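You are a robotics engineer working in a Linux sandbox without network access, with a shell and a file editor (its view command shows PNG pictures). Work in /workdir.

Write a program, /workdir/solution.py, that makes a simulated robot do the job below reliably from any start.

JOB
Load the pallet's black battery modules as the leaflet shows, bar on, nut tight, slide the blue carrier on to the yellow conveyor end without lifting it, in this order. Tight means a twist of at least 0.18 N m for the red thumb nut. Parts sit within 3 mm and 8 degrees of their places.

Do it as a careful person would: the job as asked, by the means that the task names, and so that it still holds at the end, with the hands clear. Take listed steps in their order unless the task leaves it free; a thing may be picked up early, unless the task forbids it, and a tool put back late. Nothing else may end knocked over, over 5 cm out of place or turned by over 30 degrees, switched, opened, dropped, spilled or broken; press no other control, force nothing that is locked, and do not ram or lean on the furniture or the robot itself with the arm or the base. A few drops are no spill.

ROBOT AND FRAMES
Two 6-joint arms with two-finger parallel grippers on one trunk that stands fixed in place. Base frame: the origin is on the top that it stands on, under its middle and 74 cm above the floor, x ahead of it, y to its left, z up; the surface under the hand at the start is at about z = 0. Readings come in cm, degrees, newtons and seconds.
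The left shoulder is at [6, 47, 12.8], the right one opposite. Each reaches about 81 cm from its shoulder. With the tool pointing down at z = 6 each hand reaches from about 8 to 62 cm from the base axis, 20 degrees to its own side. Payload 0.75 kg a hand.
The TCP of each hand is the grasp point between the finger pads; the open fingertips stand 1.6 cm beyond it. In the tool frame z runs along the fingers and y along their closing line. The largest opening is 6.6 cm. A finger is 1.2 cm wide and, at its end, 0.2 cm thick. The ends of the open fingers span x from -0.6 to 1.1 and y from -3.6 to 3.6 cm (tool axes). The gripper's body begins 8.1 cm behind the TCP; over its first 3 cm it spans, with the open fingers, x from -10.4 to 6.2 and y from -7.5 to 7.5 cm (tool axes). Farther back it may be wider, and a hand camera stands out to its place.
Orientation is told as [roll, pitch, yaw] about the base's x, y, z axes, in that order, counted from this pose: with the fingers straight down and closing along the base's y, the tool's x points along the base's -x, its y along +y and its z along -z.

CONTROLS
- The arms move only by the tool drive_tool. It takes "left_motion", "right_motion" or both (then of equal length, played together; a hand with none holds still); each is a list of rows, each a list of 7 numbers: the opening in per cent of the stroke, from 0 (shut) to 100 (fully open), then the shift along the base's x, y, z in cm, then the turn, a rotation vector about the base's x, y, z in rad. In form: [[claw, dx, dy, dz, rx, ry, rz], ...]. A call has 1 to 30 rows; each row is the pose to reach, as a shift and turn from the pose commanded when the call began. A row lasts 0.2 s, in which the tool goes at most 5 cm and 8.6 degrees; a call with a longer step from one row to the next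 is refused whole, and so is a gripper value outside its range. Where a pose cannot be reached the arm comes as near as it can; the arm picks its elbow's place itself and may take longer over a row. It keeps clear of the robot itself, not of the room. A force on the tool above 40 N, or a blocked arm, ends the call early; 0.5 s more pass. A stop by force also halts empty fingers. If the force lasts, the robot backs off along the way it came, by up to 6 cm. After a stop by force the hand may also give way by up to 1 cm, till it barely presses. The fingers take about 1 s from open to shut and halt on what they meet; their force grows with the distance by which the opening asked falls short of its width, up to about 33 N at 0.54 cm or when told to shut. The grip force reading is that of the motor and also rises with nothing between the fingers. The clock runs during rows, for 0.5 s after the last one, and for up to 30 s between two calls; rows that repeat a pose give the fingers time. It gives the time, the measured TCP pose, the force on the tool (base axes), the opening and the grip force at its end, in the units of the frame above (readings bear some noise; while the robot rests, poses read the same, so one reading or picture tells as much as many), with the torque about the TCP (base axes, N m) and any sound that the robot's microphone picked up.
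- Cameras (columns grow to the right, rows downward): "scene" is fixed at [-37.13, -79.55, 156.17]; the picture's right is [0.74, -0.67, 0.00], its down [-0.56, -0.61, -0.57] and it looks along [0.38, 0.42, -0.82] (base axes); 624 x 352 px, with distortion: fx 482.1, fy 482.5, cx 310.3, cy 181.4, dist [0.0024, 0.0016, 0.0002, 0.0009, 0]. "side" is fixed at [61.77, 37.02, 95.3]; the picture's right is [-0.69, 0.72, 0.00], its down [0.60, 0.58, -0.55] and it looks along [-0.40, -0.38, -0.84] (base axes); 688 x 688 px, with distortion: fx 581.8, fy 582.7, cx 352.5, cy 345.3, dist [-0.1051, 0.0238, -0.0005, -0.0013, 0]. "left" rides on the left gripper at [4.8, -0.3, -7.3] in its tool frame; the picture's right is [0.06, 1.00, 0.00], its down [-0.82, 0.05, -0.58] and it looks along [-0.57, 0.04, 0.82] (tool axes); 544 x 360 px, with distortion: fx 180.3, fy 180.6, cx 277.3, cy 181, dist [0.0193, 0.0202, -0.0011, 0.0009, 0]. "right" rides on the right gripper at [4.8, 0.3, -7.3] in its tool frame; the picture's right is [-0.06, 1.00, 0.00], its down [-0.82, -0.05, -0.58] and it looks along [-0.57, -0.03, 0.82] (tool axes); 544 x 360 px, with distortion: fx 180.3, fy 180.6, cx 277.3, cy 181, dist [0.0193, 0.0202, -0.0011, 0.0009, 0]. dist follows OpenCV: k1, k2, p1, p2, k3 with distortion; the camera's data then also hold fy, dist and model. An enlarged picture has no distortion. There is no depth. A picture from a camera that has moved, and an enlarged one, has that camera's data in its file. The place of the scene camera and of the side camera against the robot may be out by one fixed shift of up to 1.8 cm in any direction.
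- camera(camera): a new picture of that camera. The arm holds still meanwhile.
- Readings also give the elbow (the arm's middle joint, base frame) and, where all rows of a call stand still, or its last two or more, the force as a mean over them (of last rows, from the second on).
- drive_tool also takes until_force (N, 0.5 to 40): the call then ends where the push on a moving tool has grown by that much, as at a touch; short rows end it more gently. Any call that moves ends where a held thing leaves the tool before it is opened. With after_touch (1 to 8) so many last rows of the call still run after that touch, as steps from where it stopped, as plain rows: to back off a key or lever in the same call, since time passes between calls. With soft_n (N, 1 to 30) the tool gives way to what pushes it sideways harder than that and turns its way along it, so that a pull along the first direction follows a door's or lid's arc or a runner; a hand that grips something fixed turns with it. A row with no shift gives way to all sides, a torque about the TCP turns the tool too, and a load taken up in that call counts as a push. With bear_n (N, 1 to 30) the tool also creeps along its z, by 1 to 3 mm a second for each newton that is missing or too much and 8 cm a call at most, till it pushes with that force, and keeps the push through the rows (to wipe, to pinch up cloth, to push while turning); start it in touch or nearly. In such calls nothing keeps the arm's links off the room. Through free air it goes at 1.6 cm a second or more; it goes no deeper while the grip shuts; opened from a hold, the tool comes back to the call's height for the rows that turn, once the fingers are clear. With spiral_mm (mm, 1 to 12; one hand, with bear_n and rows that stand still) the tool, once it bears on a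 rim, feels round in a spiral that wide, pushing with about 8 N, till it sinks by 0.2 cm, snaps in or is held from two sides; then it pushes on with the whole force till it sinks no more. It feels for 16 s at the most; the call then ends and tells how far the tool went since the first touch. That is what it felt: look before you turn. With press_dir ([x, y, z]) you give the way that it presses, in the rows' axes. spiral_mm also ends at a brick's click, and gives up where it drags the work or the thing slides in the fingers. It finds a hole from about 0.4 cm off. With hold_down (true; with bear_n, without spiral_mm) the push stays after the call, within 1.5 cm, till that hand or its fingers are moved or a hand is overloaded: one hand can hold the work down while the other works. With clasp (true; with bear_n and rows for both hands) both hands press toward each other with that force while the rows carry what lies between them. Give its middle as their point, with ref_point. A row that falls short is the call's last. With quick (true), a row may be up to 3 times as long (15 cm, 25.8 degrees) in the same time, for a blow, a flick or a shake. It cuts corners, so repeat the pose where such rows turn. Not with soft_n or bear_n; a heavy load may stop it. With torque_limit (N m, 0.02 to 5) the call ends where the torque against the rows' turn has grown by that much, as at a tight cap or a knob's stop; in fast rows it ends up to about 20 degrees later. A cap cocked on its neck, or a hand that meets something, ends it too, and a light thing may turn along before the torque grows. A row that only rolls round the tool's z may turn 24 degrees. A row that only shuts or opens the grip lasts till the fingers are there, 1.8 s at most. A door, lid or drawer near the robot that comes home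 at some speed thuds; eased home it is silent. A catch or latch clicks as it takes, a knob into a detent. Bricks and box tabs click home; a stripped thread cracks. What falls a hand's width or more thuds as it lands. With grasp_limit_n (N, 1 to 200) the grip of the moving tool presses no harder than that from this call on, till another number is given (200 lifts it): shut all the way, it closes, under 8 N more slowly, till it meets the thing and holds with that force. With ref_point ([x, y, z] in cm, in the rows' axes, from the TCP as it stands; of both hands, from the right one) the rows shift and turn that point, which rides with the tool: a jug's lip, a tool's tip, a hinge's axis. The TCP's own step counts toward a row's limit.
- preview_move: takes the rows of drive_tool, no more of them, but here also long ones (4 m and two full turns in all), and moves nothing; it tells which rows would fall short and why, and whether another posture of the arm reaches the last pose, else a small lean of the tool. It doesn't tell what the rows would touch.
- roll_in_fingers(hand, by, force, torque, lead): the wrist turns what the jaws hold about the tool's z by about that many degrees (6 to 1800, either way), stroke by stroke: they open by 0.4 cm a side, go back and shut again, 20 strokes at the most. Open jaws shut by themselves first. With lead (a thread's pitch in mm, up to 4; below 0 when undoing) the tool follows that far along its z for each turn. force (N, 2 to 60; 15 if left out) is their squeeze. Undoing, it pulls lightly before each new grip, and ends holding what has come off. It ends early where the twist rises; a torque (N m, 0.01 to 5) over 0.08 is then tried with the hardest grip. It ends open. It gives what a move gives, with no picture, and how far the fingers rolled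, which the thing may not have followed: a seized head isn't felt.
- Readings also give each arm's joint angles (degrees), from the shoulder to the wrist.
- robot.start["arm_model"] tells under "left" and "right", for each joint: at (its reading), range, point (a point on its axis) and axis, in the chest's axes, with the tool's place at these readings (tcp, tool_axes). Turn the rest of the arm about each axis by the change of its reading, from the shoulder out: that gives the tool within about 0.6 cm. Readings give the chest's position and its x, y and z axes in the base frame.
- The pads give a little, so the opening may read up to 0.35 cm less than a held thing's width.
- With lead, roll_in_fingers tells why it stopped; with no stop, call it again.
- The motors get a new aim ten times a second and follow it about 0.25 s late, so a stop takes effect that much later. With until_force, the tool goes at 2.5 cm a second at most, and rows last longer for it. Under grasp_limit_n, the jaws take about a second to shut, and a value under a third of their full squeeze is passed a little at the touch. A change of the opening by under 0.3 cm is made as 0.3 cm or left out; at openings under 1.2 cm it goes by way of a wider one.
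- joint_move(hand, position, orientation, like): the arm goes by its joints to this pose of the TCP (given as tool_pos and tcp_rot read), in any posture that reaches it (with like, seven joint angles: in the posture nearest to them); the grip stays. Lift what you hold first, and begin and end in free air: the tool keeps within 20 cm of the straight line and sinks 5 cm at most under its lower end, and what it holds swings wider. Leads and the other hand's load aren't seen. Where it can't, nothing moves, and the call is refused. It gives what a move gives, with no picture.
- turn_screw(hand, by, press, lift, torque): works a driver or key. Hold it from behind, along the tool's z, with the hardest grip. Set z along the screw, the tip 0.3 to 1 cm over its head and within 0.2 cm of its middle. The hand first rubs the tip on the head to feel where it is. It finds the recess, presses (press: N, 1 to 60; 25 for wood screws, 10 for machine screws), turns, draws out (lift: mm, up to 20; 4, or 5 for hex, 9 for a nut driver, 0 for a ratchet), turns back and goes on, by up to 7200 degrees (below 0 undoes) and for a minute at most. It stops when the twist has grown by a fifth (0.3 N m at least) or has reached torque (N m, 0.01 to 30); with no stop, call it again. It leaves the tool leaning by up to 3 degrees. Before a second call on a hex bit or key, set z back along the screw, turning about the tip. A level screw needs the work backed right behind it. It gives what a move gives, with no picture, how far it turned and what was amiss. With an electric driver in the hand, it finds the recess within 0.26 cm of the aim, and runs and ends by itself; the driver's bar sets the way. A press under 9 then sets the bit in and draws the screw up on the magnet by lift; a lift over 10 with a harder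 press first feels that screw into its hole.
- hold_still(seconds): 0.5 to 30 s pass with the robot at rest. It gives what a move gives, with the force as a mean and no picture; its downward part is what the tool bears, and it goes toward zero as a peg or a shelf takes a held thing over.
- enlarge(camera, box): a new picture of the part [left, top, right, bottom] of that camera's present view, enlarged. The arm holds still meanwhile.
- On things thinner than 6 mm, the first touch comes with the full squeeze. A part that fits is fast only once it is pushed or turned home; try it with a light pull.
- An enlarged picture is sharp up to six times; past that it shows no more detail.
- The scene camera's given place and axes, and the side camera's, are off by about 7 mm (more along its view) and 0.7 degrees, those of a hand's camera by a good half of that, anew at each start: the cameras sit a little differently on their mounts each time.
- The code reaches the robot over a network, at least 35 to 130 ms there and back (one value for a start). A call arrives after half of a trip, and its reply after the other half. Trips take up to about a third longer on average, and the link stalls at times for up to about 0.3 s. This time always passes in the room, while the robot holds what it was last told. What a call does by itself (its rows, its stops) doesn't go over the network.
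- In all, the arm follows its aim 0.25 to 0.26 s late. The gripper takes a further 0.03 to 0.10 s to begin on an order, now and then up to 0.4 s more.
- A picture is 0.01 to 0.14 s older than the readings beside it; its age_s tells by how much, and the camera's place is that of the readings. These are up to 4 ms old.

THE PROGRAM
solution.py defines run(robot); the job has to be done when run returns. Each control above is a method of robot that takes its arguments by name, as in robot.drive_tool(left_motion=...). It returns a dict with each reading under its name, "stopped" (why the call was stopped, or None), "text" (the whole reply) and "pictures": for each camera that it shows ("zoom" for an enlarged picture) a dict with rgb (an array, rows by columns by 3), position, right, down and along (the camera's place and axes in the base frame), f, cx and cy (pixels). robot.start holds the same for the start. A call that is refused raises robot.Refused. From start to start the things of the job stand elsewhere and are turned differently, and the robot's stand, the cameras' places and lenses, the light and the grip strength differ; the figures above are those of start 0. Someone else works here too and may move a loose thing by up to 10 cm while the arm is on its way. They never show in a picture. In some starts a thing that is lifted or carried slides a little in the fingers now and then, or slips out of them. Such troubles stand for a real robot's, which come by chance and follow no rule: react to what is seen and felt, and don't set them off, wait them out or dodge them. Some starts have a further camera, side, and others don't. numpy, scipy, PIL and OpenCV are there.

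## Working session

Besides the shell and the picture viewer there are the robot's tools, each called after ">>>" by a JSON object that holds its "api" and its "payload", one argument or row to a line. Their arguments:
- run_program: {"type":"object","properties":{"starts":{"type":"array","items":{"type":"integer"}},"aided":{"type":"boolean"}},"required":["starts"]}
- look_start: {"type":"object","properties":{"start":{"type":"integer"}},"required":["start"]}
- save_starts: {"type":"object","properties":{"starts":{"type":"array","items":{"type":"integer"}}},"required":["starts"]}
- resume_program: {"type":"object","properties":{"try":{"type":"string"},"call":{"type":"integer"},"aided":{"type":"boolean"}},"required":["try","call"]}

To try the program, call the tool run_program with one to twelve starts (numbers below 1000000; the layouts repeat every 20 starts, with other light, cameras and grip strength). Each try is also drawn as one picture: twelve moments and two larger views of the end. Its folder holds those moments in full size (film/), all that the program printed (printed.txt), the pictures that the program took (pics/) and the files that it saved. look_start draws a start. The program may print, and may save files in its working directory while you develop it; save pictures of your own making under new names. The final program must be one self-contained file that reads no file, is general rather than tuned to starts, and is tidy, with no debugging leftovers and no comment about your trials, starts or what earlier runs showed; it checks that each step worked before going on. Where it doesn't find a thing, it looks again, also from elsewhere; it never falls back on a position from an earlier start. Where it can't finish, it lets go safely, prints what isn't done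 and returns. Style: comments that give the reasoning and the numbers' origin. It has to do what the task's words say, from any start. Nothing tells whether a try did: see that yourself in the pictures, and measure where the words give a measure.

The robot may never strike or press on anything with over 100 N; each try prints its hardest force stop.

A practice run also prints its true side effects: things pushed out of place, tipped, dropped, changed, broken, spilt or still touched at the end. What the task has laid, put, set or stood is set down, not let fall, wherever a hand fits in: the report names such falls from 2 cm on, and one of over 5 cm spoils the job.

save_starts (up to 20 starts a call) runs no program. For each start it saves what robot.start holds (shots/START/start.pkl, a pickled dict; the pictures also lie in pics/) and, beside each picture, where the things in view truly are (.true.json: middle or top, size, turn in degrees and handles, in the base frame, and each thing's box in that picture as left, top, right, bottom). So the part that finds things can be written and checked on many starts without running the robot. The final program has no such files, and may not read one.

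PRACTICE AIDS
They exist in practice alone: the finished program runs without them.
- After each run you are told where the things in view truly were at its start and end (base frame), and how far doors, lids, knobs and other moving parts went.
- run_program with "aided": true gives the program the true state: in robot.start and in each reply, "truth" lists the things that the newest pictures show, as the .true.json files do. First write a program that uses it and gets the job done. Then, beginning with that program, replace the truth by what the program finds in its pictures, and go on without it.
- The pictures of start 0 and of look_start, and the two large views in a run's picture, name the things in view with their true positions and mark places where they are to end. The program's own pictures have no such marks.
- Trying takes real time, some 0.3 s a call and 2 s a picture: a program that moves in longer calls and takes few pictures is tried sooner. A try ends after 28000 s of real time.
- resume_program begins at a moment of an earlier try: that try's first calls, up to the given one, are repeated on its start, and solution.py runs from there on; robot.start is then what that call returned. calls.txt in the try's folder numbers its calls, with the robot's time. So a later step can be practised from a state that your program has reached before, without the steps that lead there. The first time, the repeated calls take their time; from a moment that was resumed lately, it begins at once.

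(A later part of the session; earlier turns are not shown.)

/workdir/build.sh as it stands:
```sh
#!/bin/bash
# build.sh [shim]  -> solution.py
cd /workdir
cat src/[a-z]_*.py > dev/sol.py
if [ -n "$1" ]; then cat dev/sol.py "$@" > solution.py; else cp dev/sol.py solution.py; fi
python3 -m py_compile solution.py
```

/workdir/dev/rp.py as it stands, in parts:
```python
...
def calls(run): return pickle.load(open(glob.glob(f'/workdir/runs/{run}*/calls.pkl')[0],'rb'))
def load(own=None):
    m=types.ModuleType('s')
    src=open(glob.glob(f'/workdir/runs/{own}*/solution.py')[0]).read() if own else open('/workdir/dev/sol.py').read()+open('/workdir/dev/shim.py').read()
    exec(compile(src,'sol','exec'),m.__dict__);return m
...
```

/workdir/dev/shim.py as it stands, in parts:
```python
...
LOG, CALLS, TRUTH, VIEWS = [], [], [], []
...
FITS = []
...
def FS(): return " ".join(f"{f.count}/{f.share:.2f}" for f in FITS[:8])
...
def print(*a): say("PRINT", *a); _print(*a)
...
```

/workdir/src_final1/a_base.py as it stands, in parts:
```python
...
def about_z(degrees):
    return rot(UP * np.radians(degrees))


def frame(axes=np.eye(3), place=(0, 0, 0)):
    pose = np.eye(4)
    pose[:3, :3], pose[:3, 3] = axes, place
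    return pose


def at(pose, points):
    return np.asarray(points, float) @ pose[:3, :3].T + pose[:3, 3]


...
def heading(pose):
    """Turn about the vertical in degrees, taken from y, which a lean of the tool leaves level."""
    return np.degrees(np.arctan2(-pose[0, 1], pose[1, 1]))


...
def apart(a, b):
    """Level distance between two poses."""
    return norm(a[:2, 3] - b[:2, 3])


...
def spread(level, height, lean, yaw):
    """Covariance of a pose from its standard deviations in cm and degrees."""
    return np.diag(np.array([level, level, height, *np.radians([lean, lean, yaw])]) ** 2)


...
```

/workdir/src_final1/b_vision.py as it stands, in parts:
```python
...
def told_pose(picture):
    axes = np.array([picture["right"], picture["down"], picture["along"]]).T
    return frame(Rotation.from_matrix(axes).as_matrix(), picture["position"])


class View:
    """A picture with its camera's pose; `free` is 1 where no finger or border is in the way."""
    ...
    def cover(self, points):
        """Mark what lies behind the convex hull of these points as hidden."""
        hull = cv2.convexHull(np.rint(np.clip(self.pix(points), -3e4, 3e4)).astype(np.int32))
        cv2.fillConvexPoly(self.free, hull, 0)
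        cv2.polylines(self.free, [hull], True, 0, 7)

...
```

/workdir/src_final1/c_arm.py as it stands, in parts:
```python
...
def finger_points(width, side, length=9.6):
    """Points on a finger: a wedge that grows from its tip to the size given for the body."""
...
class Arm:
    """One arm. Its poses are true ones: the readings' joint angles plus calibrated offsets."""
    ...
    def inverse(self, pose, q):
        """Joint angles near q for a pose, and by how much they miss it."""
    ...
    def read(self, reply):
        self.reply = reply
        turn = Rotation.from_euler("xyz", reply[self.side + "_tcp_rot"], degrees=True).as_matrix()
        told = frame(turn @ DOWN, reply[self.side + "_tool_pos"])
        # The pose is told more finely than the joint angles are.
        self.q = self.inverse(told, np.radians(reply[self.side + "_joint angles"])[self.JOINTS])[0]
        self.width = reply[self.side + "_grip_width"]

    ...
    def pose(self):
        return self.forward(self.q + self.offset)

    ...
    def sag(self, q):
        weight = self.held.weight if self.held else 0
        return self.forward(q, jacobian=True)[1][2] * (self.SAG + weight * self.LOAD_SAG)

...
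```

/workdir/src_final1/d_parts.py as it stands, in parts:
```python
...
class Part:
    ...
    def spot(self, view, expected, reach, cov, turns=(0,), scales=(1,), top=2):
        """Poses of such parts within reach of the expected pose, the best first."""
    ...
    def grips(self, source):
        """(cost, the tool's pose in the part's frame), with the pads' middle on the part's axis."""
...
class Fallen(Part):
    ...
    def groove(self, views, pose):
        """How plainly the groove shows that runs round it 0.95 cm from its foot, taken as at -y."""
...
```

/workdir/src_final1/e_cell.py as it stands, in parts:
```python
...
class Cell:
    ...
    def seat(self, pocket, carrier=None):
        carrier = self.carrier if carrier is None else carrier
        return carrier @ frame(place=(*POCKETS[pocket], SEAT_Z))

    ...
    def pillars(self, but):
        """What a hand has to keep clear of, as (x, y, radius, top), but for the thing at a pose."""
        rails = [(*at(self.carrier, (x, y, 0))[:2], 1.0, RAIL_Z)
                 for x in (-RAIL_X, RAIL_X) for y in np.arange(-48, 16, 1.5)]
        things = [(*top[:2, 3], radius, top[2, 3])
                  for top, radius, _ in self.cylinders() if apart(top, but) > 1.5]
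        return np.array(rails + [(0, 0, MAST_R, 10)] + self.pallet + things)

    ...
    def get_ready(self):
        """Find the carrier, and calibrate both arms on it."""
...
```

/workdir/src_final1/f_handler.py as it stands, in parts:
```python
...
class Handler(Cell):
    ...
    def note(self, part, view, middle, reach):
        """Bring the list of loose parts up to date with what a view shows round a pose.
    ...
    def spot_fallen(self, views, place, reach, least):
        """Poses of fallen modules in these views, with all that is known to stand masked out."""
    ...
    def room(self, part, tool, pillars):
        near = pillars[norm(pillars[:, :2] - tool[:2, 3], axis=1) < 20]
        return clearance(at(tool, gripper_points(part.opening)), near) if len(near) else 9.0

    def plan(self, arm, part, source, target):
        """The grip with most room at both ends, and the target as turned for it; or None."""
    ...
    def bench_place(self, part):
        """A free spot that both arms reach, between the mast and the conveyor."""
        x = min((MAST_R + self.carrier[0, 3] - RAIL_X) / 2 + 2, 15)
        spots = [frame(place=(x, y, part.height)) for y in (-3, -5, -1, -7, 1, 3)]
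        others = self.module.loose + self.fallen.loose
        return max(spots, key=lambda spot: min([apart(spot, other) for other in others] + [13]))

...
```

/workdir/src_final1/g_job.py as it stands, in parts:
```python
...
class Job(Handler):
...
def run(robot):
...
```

View /workdir/v/a.png

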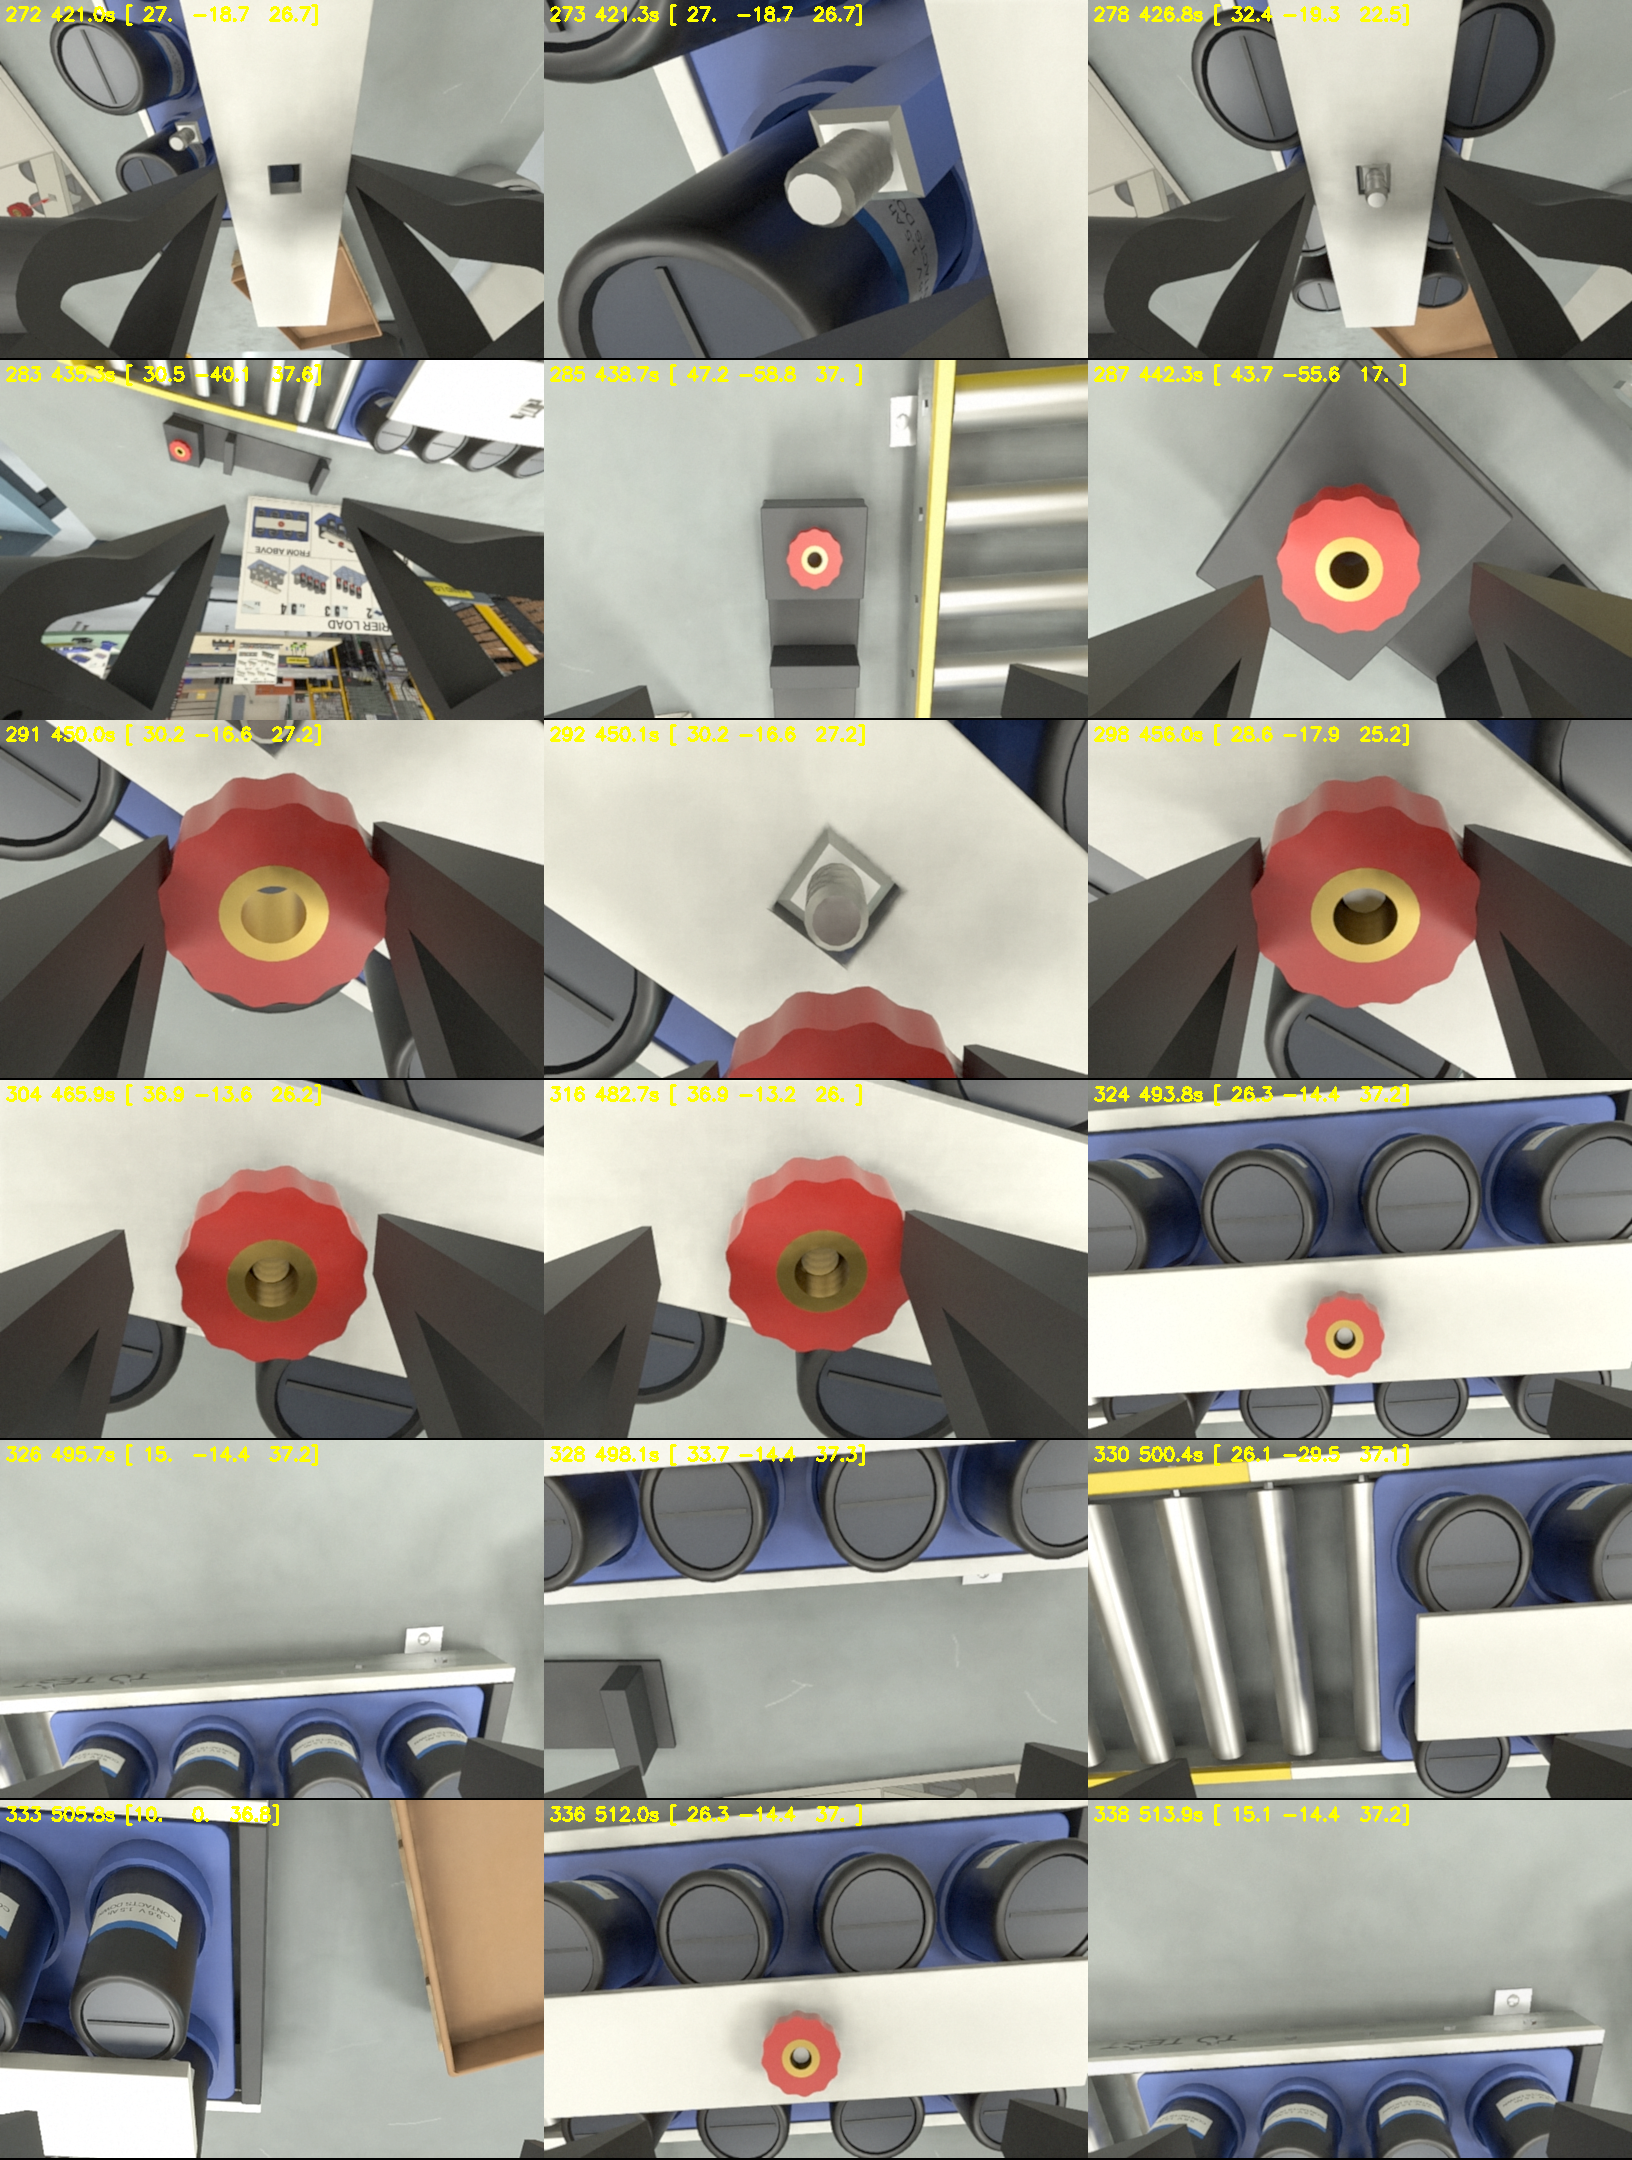

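>>> {"api": "save_starts", "payload": {
  "starts": [200,204]
}}

```text
shots/200: start.pkl, pics/000_scene.true.json, pics/000_right.true.json, pics/000_left.true.json, pics/000_side.true.json
shots/204: start.pkl, pics/000_scene.true.json, pics/000_right.true.json, pics/000_left.true.json, pics/000_side.true.json
```

```bash
cd /workdir && sed -n 188,200p runs/037_start200/calls.txt | tr '\n' ';'; echo; for r in runs/02[4-9]_start* runs/030_start*; do [ -f $r/log.txt ] && grep -B2 "PRINT The module: it slipped" $r/log.txt | grep -v "^--" | cut -c1-130 | sed "s#^#${r:5} #" | grep -v PRINT; done | head -50
```

```text
188 293.5 s drive_tool;189 293.6 s enlarge;190 295.6 s drive_tool;191 297.1 s drive_tool;192 301.6 s drive_tool;193 303.5 s drive_tool;194 304.7 s drive_tool;195 306.0 s drive_tool;196 306.9 s joint_move;197 310.7 s drive_tool;198 313.6 s drive_tool;199 313.7 s enlarge;200 315.8 s drive_tool;
024_start100 [190] grip l 3.7 -> 4.51 f23.4
024_start100 [191] STOPPED drive_tool stopped in row 6 (left hand): the held thing left the tool; the commanded pose is now the measured one
024_start101 [124] grip l 3.7 -> 4.5 f22.2
024_start101 [125] STOPPED drive_tool stopped in row 5 (left hand): the held thing left the tool; the commanded pose is now the measured one
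024_start102 [ 88] grip r 3.7 -> 4.52 f24.5
024_start102 [ 89] STOPPED drive_tool stopped in row 6 (right hand): the held thing left the tool; the commanded pose is now the measured one
024_start105 [195] grip l 3.7 -> 4.46 f22.0
024_start105 [196] STOPPED drive_tool stopped in row 11 (left hand): the held thing left the tool; the commanded pose is now the measured one
028_start106 [ 44] grip l 3.7 -> 4.46 f26.8
028_start106 [ 45] STOPPED drive_tool stopped in row 6 (left hand): the held thing left the tool; the commanded pose is now the measured one
028_start109 [ 90] grip l 3.7 -> 4.5 f28.8
028_start109 [ 91] STOPPED drive_tool stopped in row 5 (left hand): the held thing left the tool; the commanded pose is now the measured one
029_start113 [179] grip r 3.7 -> 4.5 f26.4
029_start113 [180] STOPPED drive_tool stopped in row 6 (right hand): the held thing left the tool; the commanded pose is now the measured one
029_start114 [ 76] grip l 3.7 -> 4.46 f26.3
029_start114 [ 77] STOPPED drive_tool stopped in row 5 (left hand): the held thing left the tool; the commanded pose is now the measured one
030_start118 [ 56] grip r 3.7 -> 4.51 f26.7
030_start118 [ 57] STOPPED drive_tool stopped in row 7 (right hand): the held thing left the tool; the commanded pose is now the measured one
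030_start118 [210] grip l 3.7 -> 4.51 f27.0
030_start118 [211] STOPPED drive_tool stopped in row 5 (left hand): the held thing left the tool; the commanded pose is now the measured one
030_start120 [ 69] grip l 3.7 -> 4.45 f26.2
030_start120 [ 70] STOPPED drive_tool stopped in row 9 (left hand): the held thing left the tool; the commanded pose is now the measured one
```

```bash
cd /workdir && cat > dev/rebuild.py <<'EOF'
"""Rebuild a shim-less run's state from its pictures. from rebuild import *"""
import sys,glob,json,pickle,copy,base64,zlib,cv2,numpy as np
sys.path.insert(0,'/workdir/dev')
from rp import load,grid,draw
def pictures(run):
    d=glob.glob(f'/workdir/runs/{run}*')[0]
    C=[l.split() for l in open(d+'/calls.txt')]; C=[int(c[0]) for c in C if c[3] in('camera','enlarge')]
    P=sorted(p for p in glob.glob(d+'/pics/*.png') if '/000_' not in p)
    out={}
    for c,p in zip(C,P):
        j=json.load(open(p[:-3]+'json')); j['rgb']=cv2.imread(p)[...,::-1].copy(); out[c]=j
    return out
def rebuild(run,m=None):
    m=m or load(); PICS=pictures(run); order=sorted(PICS)
    start=pickle.load(open(f"/workdir/shots/{run.split('start')[1]}/start.pkl",'rb'))
    class R: pass
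    r=R(); r.start=start; r.Refused=KeyError
    S=type('S',(),{})(); S.k=0
    def look(arm,points=None,margin=12,widest=340,past_fingers=True,call=None):
        if call is None: call=order[S.k]; S.k+=1
        pic=PICS[call]; pose=m.told_pose(pic)@np.linalg.inv(arm.told_mount)
        out=pose[:2,3]-arm.points[1,:2]; waist=-arm.sign*np.degrees(np.arctan2(out[1],out[0]))
        arm.q,miss=arm.inverse(pose,np.clip(np.radians([waist,15,70,0,95,waist+arm.sign*m.heading(pose)]),*arm.limits.T))
        view=m.View(pic,arm.pose@arm.mount)
        for side in (-1,1) if past_fingers else (): view.cover(m.at(arm.pose,m.finger_points(arm.width,side,7.2)))
        return view
    keep=m.Arm.look,m.Cell.travel
    m.Arm.look=look; m.Cell.travel=lambda *a:None
    job=m.Job(r); job.get_ready()
    return m,job,PICS,look,start
def write_state(job,start,step='load_modules',**extra):
    def plain(o,skip): return {k:copy.deepcopy(v) for k,v in vars(o).items() if k not in skip}
    snap=dict(arms=[{k:getattr(a,k) for k in('offset','mount')} for a in job.arms],job=dict(carrier=job.carrier,loaded=job.loaded),loose=[p.loose for p in (job.module,job.bar,job.nut)])
    st={k:v for k,v in start.items() if k not in('pictures','truth','text')}
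    st['pictures']={n:{k:(v if k!='rgb' else np.asarray(v).shape) for k,v in p.items()} for n,p in start['pictures'].items()}
    snap['start']=st
    blob=base64.b64encode(zlib.compress(pickle.dumps(snap))).decode()
    open('/workdir/dev/state.py','w').write(f'''

import base64, zlib
SNAP = pickle.loads(zlib.decompress(base64.b64decode({blob!r})))
_init = Job.__init__
def init(s, robot):
    now = robot.start
    st = dict(SNAP["start"]); st["pictures"] = {{n: dict(p, rgb=np.zeros(p["rgb"])) for n, p in st["pictures"].items()}}
    robot.start = st
    _init(s, robot)
    for arm, d in zip(s.arms, SNAP["arms"]):
        vars(arm).update(d)
        if "t" in now: arm.read(now); arm.command = arm.q + arm.sag(arm.q) / 2; arm.opening = arm.width
    vars(s).update(SNAP["job"])
    for p, l in zip((s.module, s.bar, s.nut), SNAP["loose"]): p.loose = l
Job.__init__ = init
for name in ("get_ready", "load_modules", "fit_bar", "fit_nut", "send_off"):
    if name == {step!r}: break
    setattr(Job, name, lambda s: None)
''')
EOF
cat > dev/r200.py <<'EOF'
from rebuild import *
m,job,PICS,look,start=rebuild('037_start200')
print(m.P(job.carrier))
job.loaded=list(range(6))
job.module.loose=[m.frame(m.about_z(-19),(40.2,34.3,12.6))]
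for c in (199,201,203,205,208,211):
    arm=job.left if c==208 else job.right
    v=look(arm,call=c); mid=m.frame(place=(23.5,-7,12.6)); n=len(m.LOG)
    seen=job.note(job.module,v,mid,16)
    print(c,[m.P(p) for p in seen], m.LOG[n][:150])
print([m.P(p) for p in job.module.loose], 'seat', m.P(job.seat(6)))
src=job.module.loose[0]
for arm in job.arms:
    for goal in (job.seat(6),job.bench_place(job.module)):
        print(arm.side, job.plan(arm,job.module,src,goal) is not None)
pil=job.pillars(src)
print([(round(m.heading(src@g)),round(job.room(job.module,src@g,pil),2)) for c,g in job.module.grips(src) if c==0][:30])
job.module.loose=job.module.loose[-1:]
write_state(job,start)
EOF
cd dev && OMP_NUM_THREADS=1 python3 r200.py
```

```text
Calibrated on 10 pictures, with a misfit of 0.7 sigma.
[ 27.51 -10.35   7.05] h-0.3 t0.0
199 [] [  0] note module 37/0.51 27/0.38 37/0.51 34/0.47 57/0.79 48/0.67 31/0.43 22/0.31
201 [] [  0] note module 46/0.64 35/0.49 52/0.72 36/0.50 47/0.65 36/0.50 34/0.47 26/0.36
203 [] [  0] note module 29/0.40 21/0.29 43/0.60 40/0.56 41/0.57 32/0.44 45/0.62 39/0.54
205 [] [  0] note module 34/0.81 22/0.51 44/0.61 35/0.49 29/0.40 22/0.31 43/0.60 38/0.53
208 [] [  0] note module 45/0.62 32/0.44 60/0.83 52/0.72 28/0.39 22/0.36 41/0.57 31/0.43
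211 ['[24.74 -8.94 14.05] h-178.0 t0.0'] [  0] note module 38/0.53 33/0.46 37/0.51 30/0.42 49/0.68 42/0.58 42/0.58 37/0.51
        [24.74 -8.94 14.05] h-178.0 t0.0
['[24.74 -8.94 14.05] h-178.0 t0.0', '[40.2 34.3 12.6] h-19.0 t0.0'] seat [23.53 -7.03 14.08] h-0.3 t0.0
left False
left False
right False
right False
[(2, np.float64(-0.95)), (8, np.float64(-0.93)), (14, np.float64(-0.69)), (20, np.float64(-0.46)), (26, np.float64(-0.28)), (32, np.float64(-0.54)), (38, np.float64(-0.77)), (44, np.float64(-0.65)), (50, np.float64(-0.7)), (56, np.float64(-0.67)), (62, np.float64(-0.72)), (68, np.float64(-0.77)), (74, np.float64(-0.78)), (80, np.float64(-0.62)), (86, np.float64(-0.73)), (92, np.float64(-0.71)), (98, np.float64(-0.47)), (104, np.float64(-0.15)), (110, np.float64(0.11)), (116, np.float64(0.29)), (122, np.float64(0.03)), (128, np.float64(-0.31)), (134, np.float64(-0.56)), (140, np.float64(-0.87)), (146, np.float64(-0.93)), (152, np.float64(-0.99)), (158, np.float64(-0.94)), (164, np.float64(-0.93)), (170, np.float64(-0.93)), (176, np.float64(-0.98))]
```

```bash
cd /workdir && cat > dev/r200b.py <<'EOF'
from rebuild import *
import time
m,job,PICS,look,start=rebuild('037_start200')
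job.loaded=list(range(6))
job.module.loose=[m.frame(m.about_z(-19),(40.2,34.3,12.6))]
def views(cs): return [look(job.left if c==208 else job.right,call=c) for c in cs]
place=m.frame(place=(23.5,-7,6))
for cs,reach,least in (((199,201,203,205,208),24,.2),((199,201,205,208,211),7,.2)):
    V=views(cs); n=len(m.LOG)
    F=job.spot_fallen(V,place,reach,least)
    print('\n'.join(m.LOG[n:]))
    for f in F[:1]: print('top',m.at(f,(0,4.3,0)),[job.fallen.groove(V,f@m.frame(m.about_z(t))) for t in (0,180)])
cov=m.spread(.5,1,12,5)
for masked in (0,1):
  V=views((199,201,203,205,208,211))
  if masked: job.spot_fallen(V,place,2,.9)
  for v in V:
    for z in (14.08,15.3):
        m.FITS.clear()
        s=job.module.spot(v,m.frame(place=(23.5,-7,z)),4,cov,top=4)
        print(masked,z,[m.P(p)+str(p[:2,2].round(2)) for p in s if m.apart(p,place)<4],m.FS())
EOF
cd dev && OMP_NUM_THREADS=1 python3 r200b.py
cd .. && cat > dev/exp_t.py <<'EOF'

def t(s):
    s.right.look()
    print([(x["centre"], x["yaw"], x["tilt"]) for x in TRUTH if "module" in x["name"] or "carrier" in x["name"]])
Job.load_modules = t
for name in ("fit_bar", "fit_nut", "send_off", "withdraw"): setattr(Job, name, lambda s: None)
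EOF
./build.sh dev/shim.py dev/state.py dev/exp_t.py
```

```text
Calibrated on 10 pictures, with a misfit of 0.7 sigma.
[  0] refine 0.61 [24.22 -7.96  9.98] h-149.4 t72.2
[  0] refine 0.45 [24.64 -9.42  5.61] h22.5 t37.0
[  0] refine 0.43 [24.74 -9.41  7.73] h-155.3 t5.3
[  0] refine 0.45 [25.13 -9.74 10.15] h27.4 t66.9
[  0] refine 0.38 [ 37.07 -20.74   4.45] h21.9 t38.2
[  0] refine 0.39 [ 38.03 -21.88   2.05] h151.5 t54.6
[  0] refine 0.36 [25.79 -8.3   6.3 ] h-119.9 t0.0
[  0] refine 0.40 [26.82 -9.49 13.12] h-117.1 t18.2
[  0] refine 0.46 [24.69 -9.53  5.16] h22.6 t36.2
[  0] find 5 views:
        [24.22 -7.96  9.98] h-149.4 t72.2
        [ 38.03 -21.88   2.05] h151.5 t54.6
top [24.89 -9.1  14.08] [np.float32(0.0019572973), np.float32(0.0)]
[  0] refine 0.65 [24.27 -7.98 10.22] h-147.3 t71.8
[  0] refine 0.45 [24.75 -9.22  6.03] h30.2 t37.3
[  0] refine 0.37 [24.56 -9.58 11.55] h27.0 t72.7
[  0] refine 0.51 [27.04 -9.28 11.97] h74.5 t20.8
[  0] refine 0.41 [27.39 -8.05  6.3 ] h-95.5 t0.0
[  0] refine 0.50 [25.15 -8.7   8.82] h-139.2 t48.2
[  0] refine 0.35 [25.25 -9.34  7.49] h-174.1 t53.5
[  0] refine 0.35 [24.54 -6.79  2.78] h90.5 t76.2
[  0] find 5 views:
        [24.27 -7.98 10.22] h-147.3 t71.8
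top [25.   -9.11 14.31] [np.float32(0.0015238523), np.float32(0.00031125546)]
0 14.08 [] 63/0.88 57/0.79 47/0.65 43/0.60 38/0.53 31/0.43 40/0.56 35/0.49
0 15.3 [] 65/0.90 56/0.78 46/0.64 40/0.56 28/0.39 20/0.28
0 14.08 ['[24.56 -9.05 14.48] h4.0 t16.2[ 0.06 -0.27]'] 42/0.58 38/0.53 68/0.94 65/0.90 44/0.61 37/0.51 43/0.60 40/0.56
0 15.3 [] 40/0.56 32/0.44 60/0.83 49/0.68 40/0.56 34/0.47 35/0.83 34/0.81
0 14.08 [] 21/0.88 24/1.00 30/0.49 25/0.40 31/0.53 29/0.50 22/0.52 18/0.43
0 15.3 [] 33/0.55 23/0.39 26/0.46 20/0.35 16/0.67 14/0.58 14/0.33
0 14.08 ['[24.89 -9.14 14.2 ] h7.5 t20.8[ 0.16 -0.32]'] 72/1.00 72/1.00 34/0.94 29/0.81 38/0.53 30/0.42 17/0.37
0 15.3 [] 65/0.90 58/0.81 36/0.50 31/0.43 32/0.94 29/0.85 17/0.38
0 14.08 [] 28/0.39 35/0.49 30/0.42 29/0.83 28/0.74 24/0.33
0 15.3 [] 38/0.53 34/0.47 18/0.28 35/0.49 32/0.44 22/0.31
0 14.08 [] 64/0.89 57/0.79 44/0.61 38/0.53 32/0.44 29/0.40 42/0.58 33/0.46
0 15.3 [] 63/0.88 56/0.78 44/0.61 34/0.47 27/0.38 32/0.44 24/0.33
1 14.08 [] 50/0.86 43/0.75 38/0.64 28/0.51 26/0.52 22/0.44 19/0.26
1 15.3 [] 51/0.89 42/0.74 32/0.48 28/0.42 29/0.59 24/0.49 20/0.28
1 14.08 [] 36/0.62 27/0.47 44/0.61 37/0.51 29/0.49 28/0.47 24/0.69 25/0.68
1 15.3 [] 35/0.61 26/0.46 23/0.66 23/0.66 27/0.52 28/0.52 44/0.61 38/0.53
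1 14.08 [] 28/0.50 27/0.49 20/0.87 23/1.00 22/0.52 18/0.43 22/0.48 17/0.36
1 15.3 [] 30/0.58 21/0.41 16/0.67 13/0.57 14/0.33 20/0.45 20/0.44
1 14.08 ['[24.89 -9.14 14.2 ] h7.5 t20.8[ 0.16 -0.32]'] 72/1.00 72/1.00 34/0.94 29/0.81 32/0.54 23/0.39 17/0.37
1 15.3 [] 65/0.90 58/0.81 32/0.94 29/0.85 31/0.54 23/0.42 17/0.38
1 14.08 [] 17/0.36 32/0.44 31/0.43 26/0.38 13/0.50 13/0.50
1 15.3 [] 13/0.33 19/0.30 12/0.44 12/0.46 17/0.36
1 14.08 ['[24.86 -9.12 14.18] h5.7 t19.3[ 0.15 -0.3 ]'] 56/1.00 56/1.00 35/0.49 20/0.30 30/0.61 20/0.41 32/0.44 29/0.40
1 15.3 [] 49/0.84 42/0.72 25/0.39 27/0.38 30/0.62 21/0.44
```

>>> {"api": "resume_program", "payload": {
  "try": "037_start200",
  "call": 198,
  "aided": true
}}

```text
start 200: the program ran to its end; ended at 314 s after 1 calls; force stops 0; side effects: none; picture: runs/039_start200/film.png
truly, at the start (base frame, cm): compact battery module middle [40.2, 34.3, 8.3], turned -109.0 degrees; compact battery module middle [40.0, 27.5, 8.3], turned -60.0 degrees; compact battery module middle [39.5, 20.8, 8.3], turned -128.0 degrees; compact battery module middle [39.2, 14.0, 8.3], turned -95.0 degrees; compact battery module middle [31.2, 34.6, 8.3], turned -78.0 degrees; compact battery module middle [30.9, 27.8, 8.3], turned -87.0 degrees; compact battery module middle [30.8, 21.1, 8.3], turned -109.0 degrees; compact battery module middle [30.6, 14.2, 8.3], turned -119.0 degrees; hold-down bar middle [42.7, -28.5, 5.5], turned -83.0 degrees; red thumb nut middle [44.7, -44.9, 5.7], turned -83.0 degrees; blue carrier middle [27.5, -10.2, 10.4], turned -90.0 degrees; conveyor roller middle [27.5, -24.3, 3.0], turned to 0.0 degrees (shut 0.0, open 360.0); shallow cardboard tray middle [35.3, 24.3, 5.0], turned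 -92.0 degrees; conveyor roller middle [27.5, -29.3, 3.0], turned to 0.0 degrees (shut 0.0, open 360.0); quarter pallet middle [35.3, 24.3, 1.8], turned -92.0 degrees; conveyor roller middle [27.5, -34.4, 3.0], turned to 0.0 degrees (shut 0.0, open 360.0)
truly, at the end (base frame, cm): compact battery module middle [40.2, 34.3, 8.3], turned -109.0 degrees; compact battery module middle [23.6, -13.4, 9.7], turned -90.0 degrees; compact battery module middle [31.5, -0.2, 9.7], turned -90.0 degrees; compact battery module middle [31.6, -13.3, 9.7], turned -90.0 degrees; compact battery module middle [24.1, -7.8, 10.2], turned -83.0 degrees; compact battery module middle [23.5, -20.0, 9.7], turned -90.0 degrees; compact battery module middle [31.6, -6.8, 9.7], turned -90.0 degrees; compact battery module middle [31.6, -20.0, 9.7], turned -90.0 degrees; hold-down bar middle [42.7, -28.5, 5.5], turned -83.0 degrees; red thumb nut middle [44.7, -44.9, 5.7], turned -83.0 degrees; blue carrier middle [27.5, -10.0, 10.4], turned -90.0 degrees; shallow cardboard tray middle [35.3, 24.3, 5.0], turned -92.0 degrees; conveyor roller middle [27.5, -24.3, 3.0], turned to 0.0 degrees (shut 0.0, open 360.0); quarter pallet middle [35.3, 24.3, 1.8], turned -92.0 degrees; conveyor roller middle [27.5, -29.3, 3.0], turned to 0.0 degrees (shut 0.0, open 360.0); conveyor roller middle [27.5, -34.4, 3.0], turned to 0.0 degrees (shut 0.0, open 360.0)
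truly, parts that move: conveyor roller turns from 0 (shut) to 360 (open) degrees: 0 at the start, 0 to 0 on the way, 0 at the end; conveyor roller turns from 0 (shut) to 360 (open) degrees: 0 at the start, 0 to 0 on the way, 0 at the end; conveyor roller turns from 0 (shut) to 360 (open) degrees: 0 at the start, 0 to 0 on the way, 0 at the end; conveyor roller turns from 0 (shut) to 360 (open) degrees: 0 at the start, 0 to 0 on the way, 0 at the end; conveyor roller turns from 0 (shut) to 360 (open) degrees: 0 at the start, 0 to 0 on the way, 0 at the end; conveyor roller turns from 0 (shut) to 360 (open) degrees: 0 at the start, 0 to 0 on the way, 0 at the end
[([40.2, 34.3, 8.3], -109.0, 0), ([23.6, -13.4, 9.7], -90.0, 0), ([31.5, -0.2, 9.7], -90.0, 0), ([31.6, -13.3, 9.7], -90.0, 0), ([24.1, -7.8, 10.2], -83.0, 20), ([23.5, -20.0, 9.7], -90.0, 0), ([31.6, -6.8, 9.7], -90.0, 0), ([31.6, -20.0, 9.7], -90.0, 0), ([27.5, -10.0, 10.4], -90.0, 0)]
```

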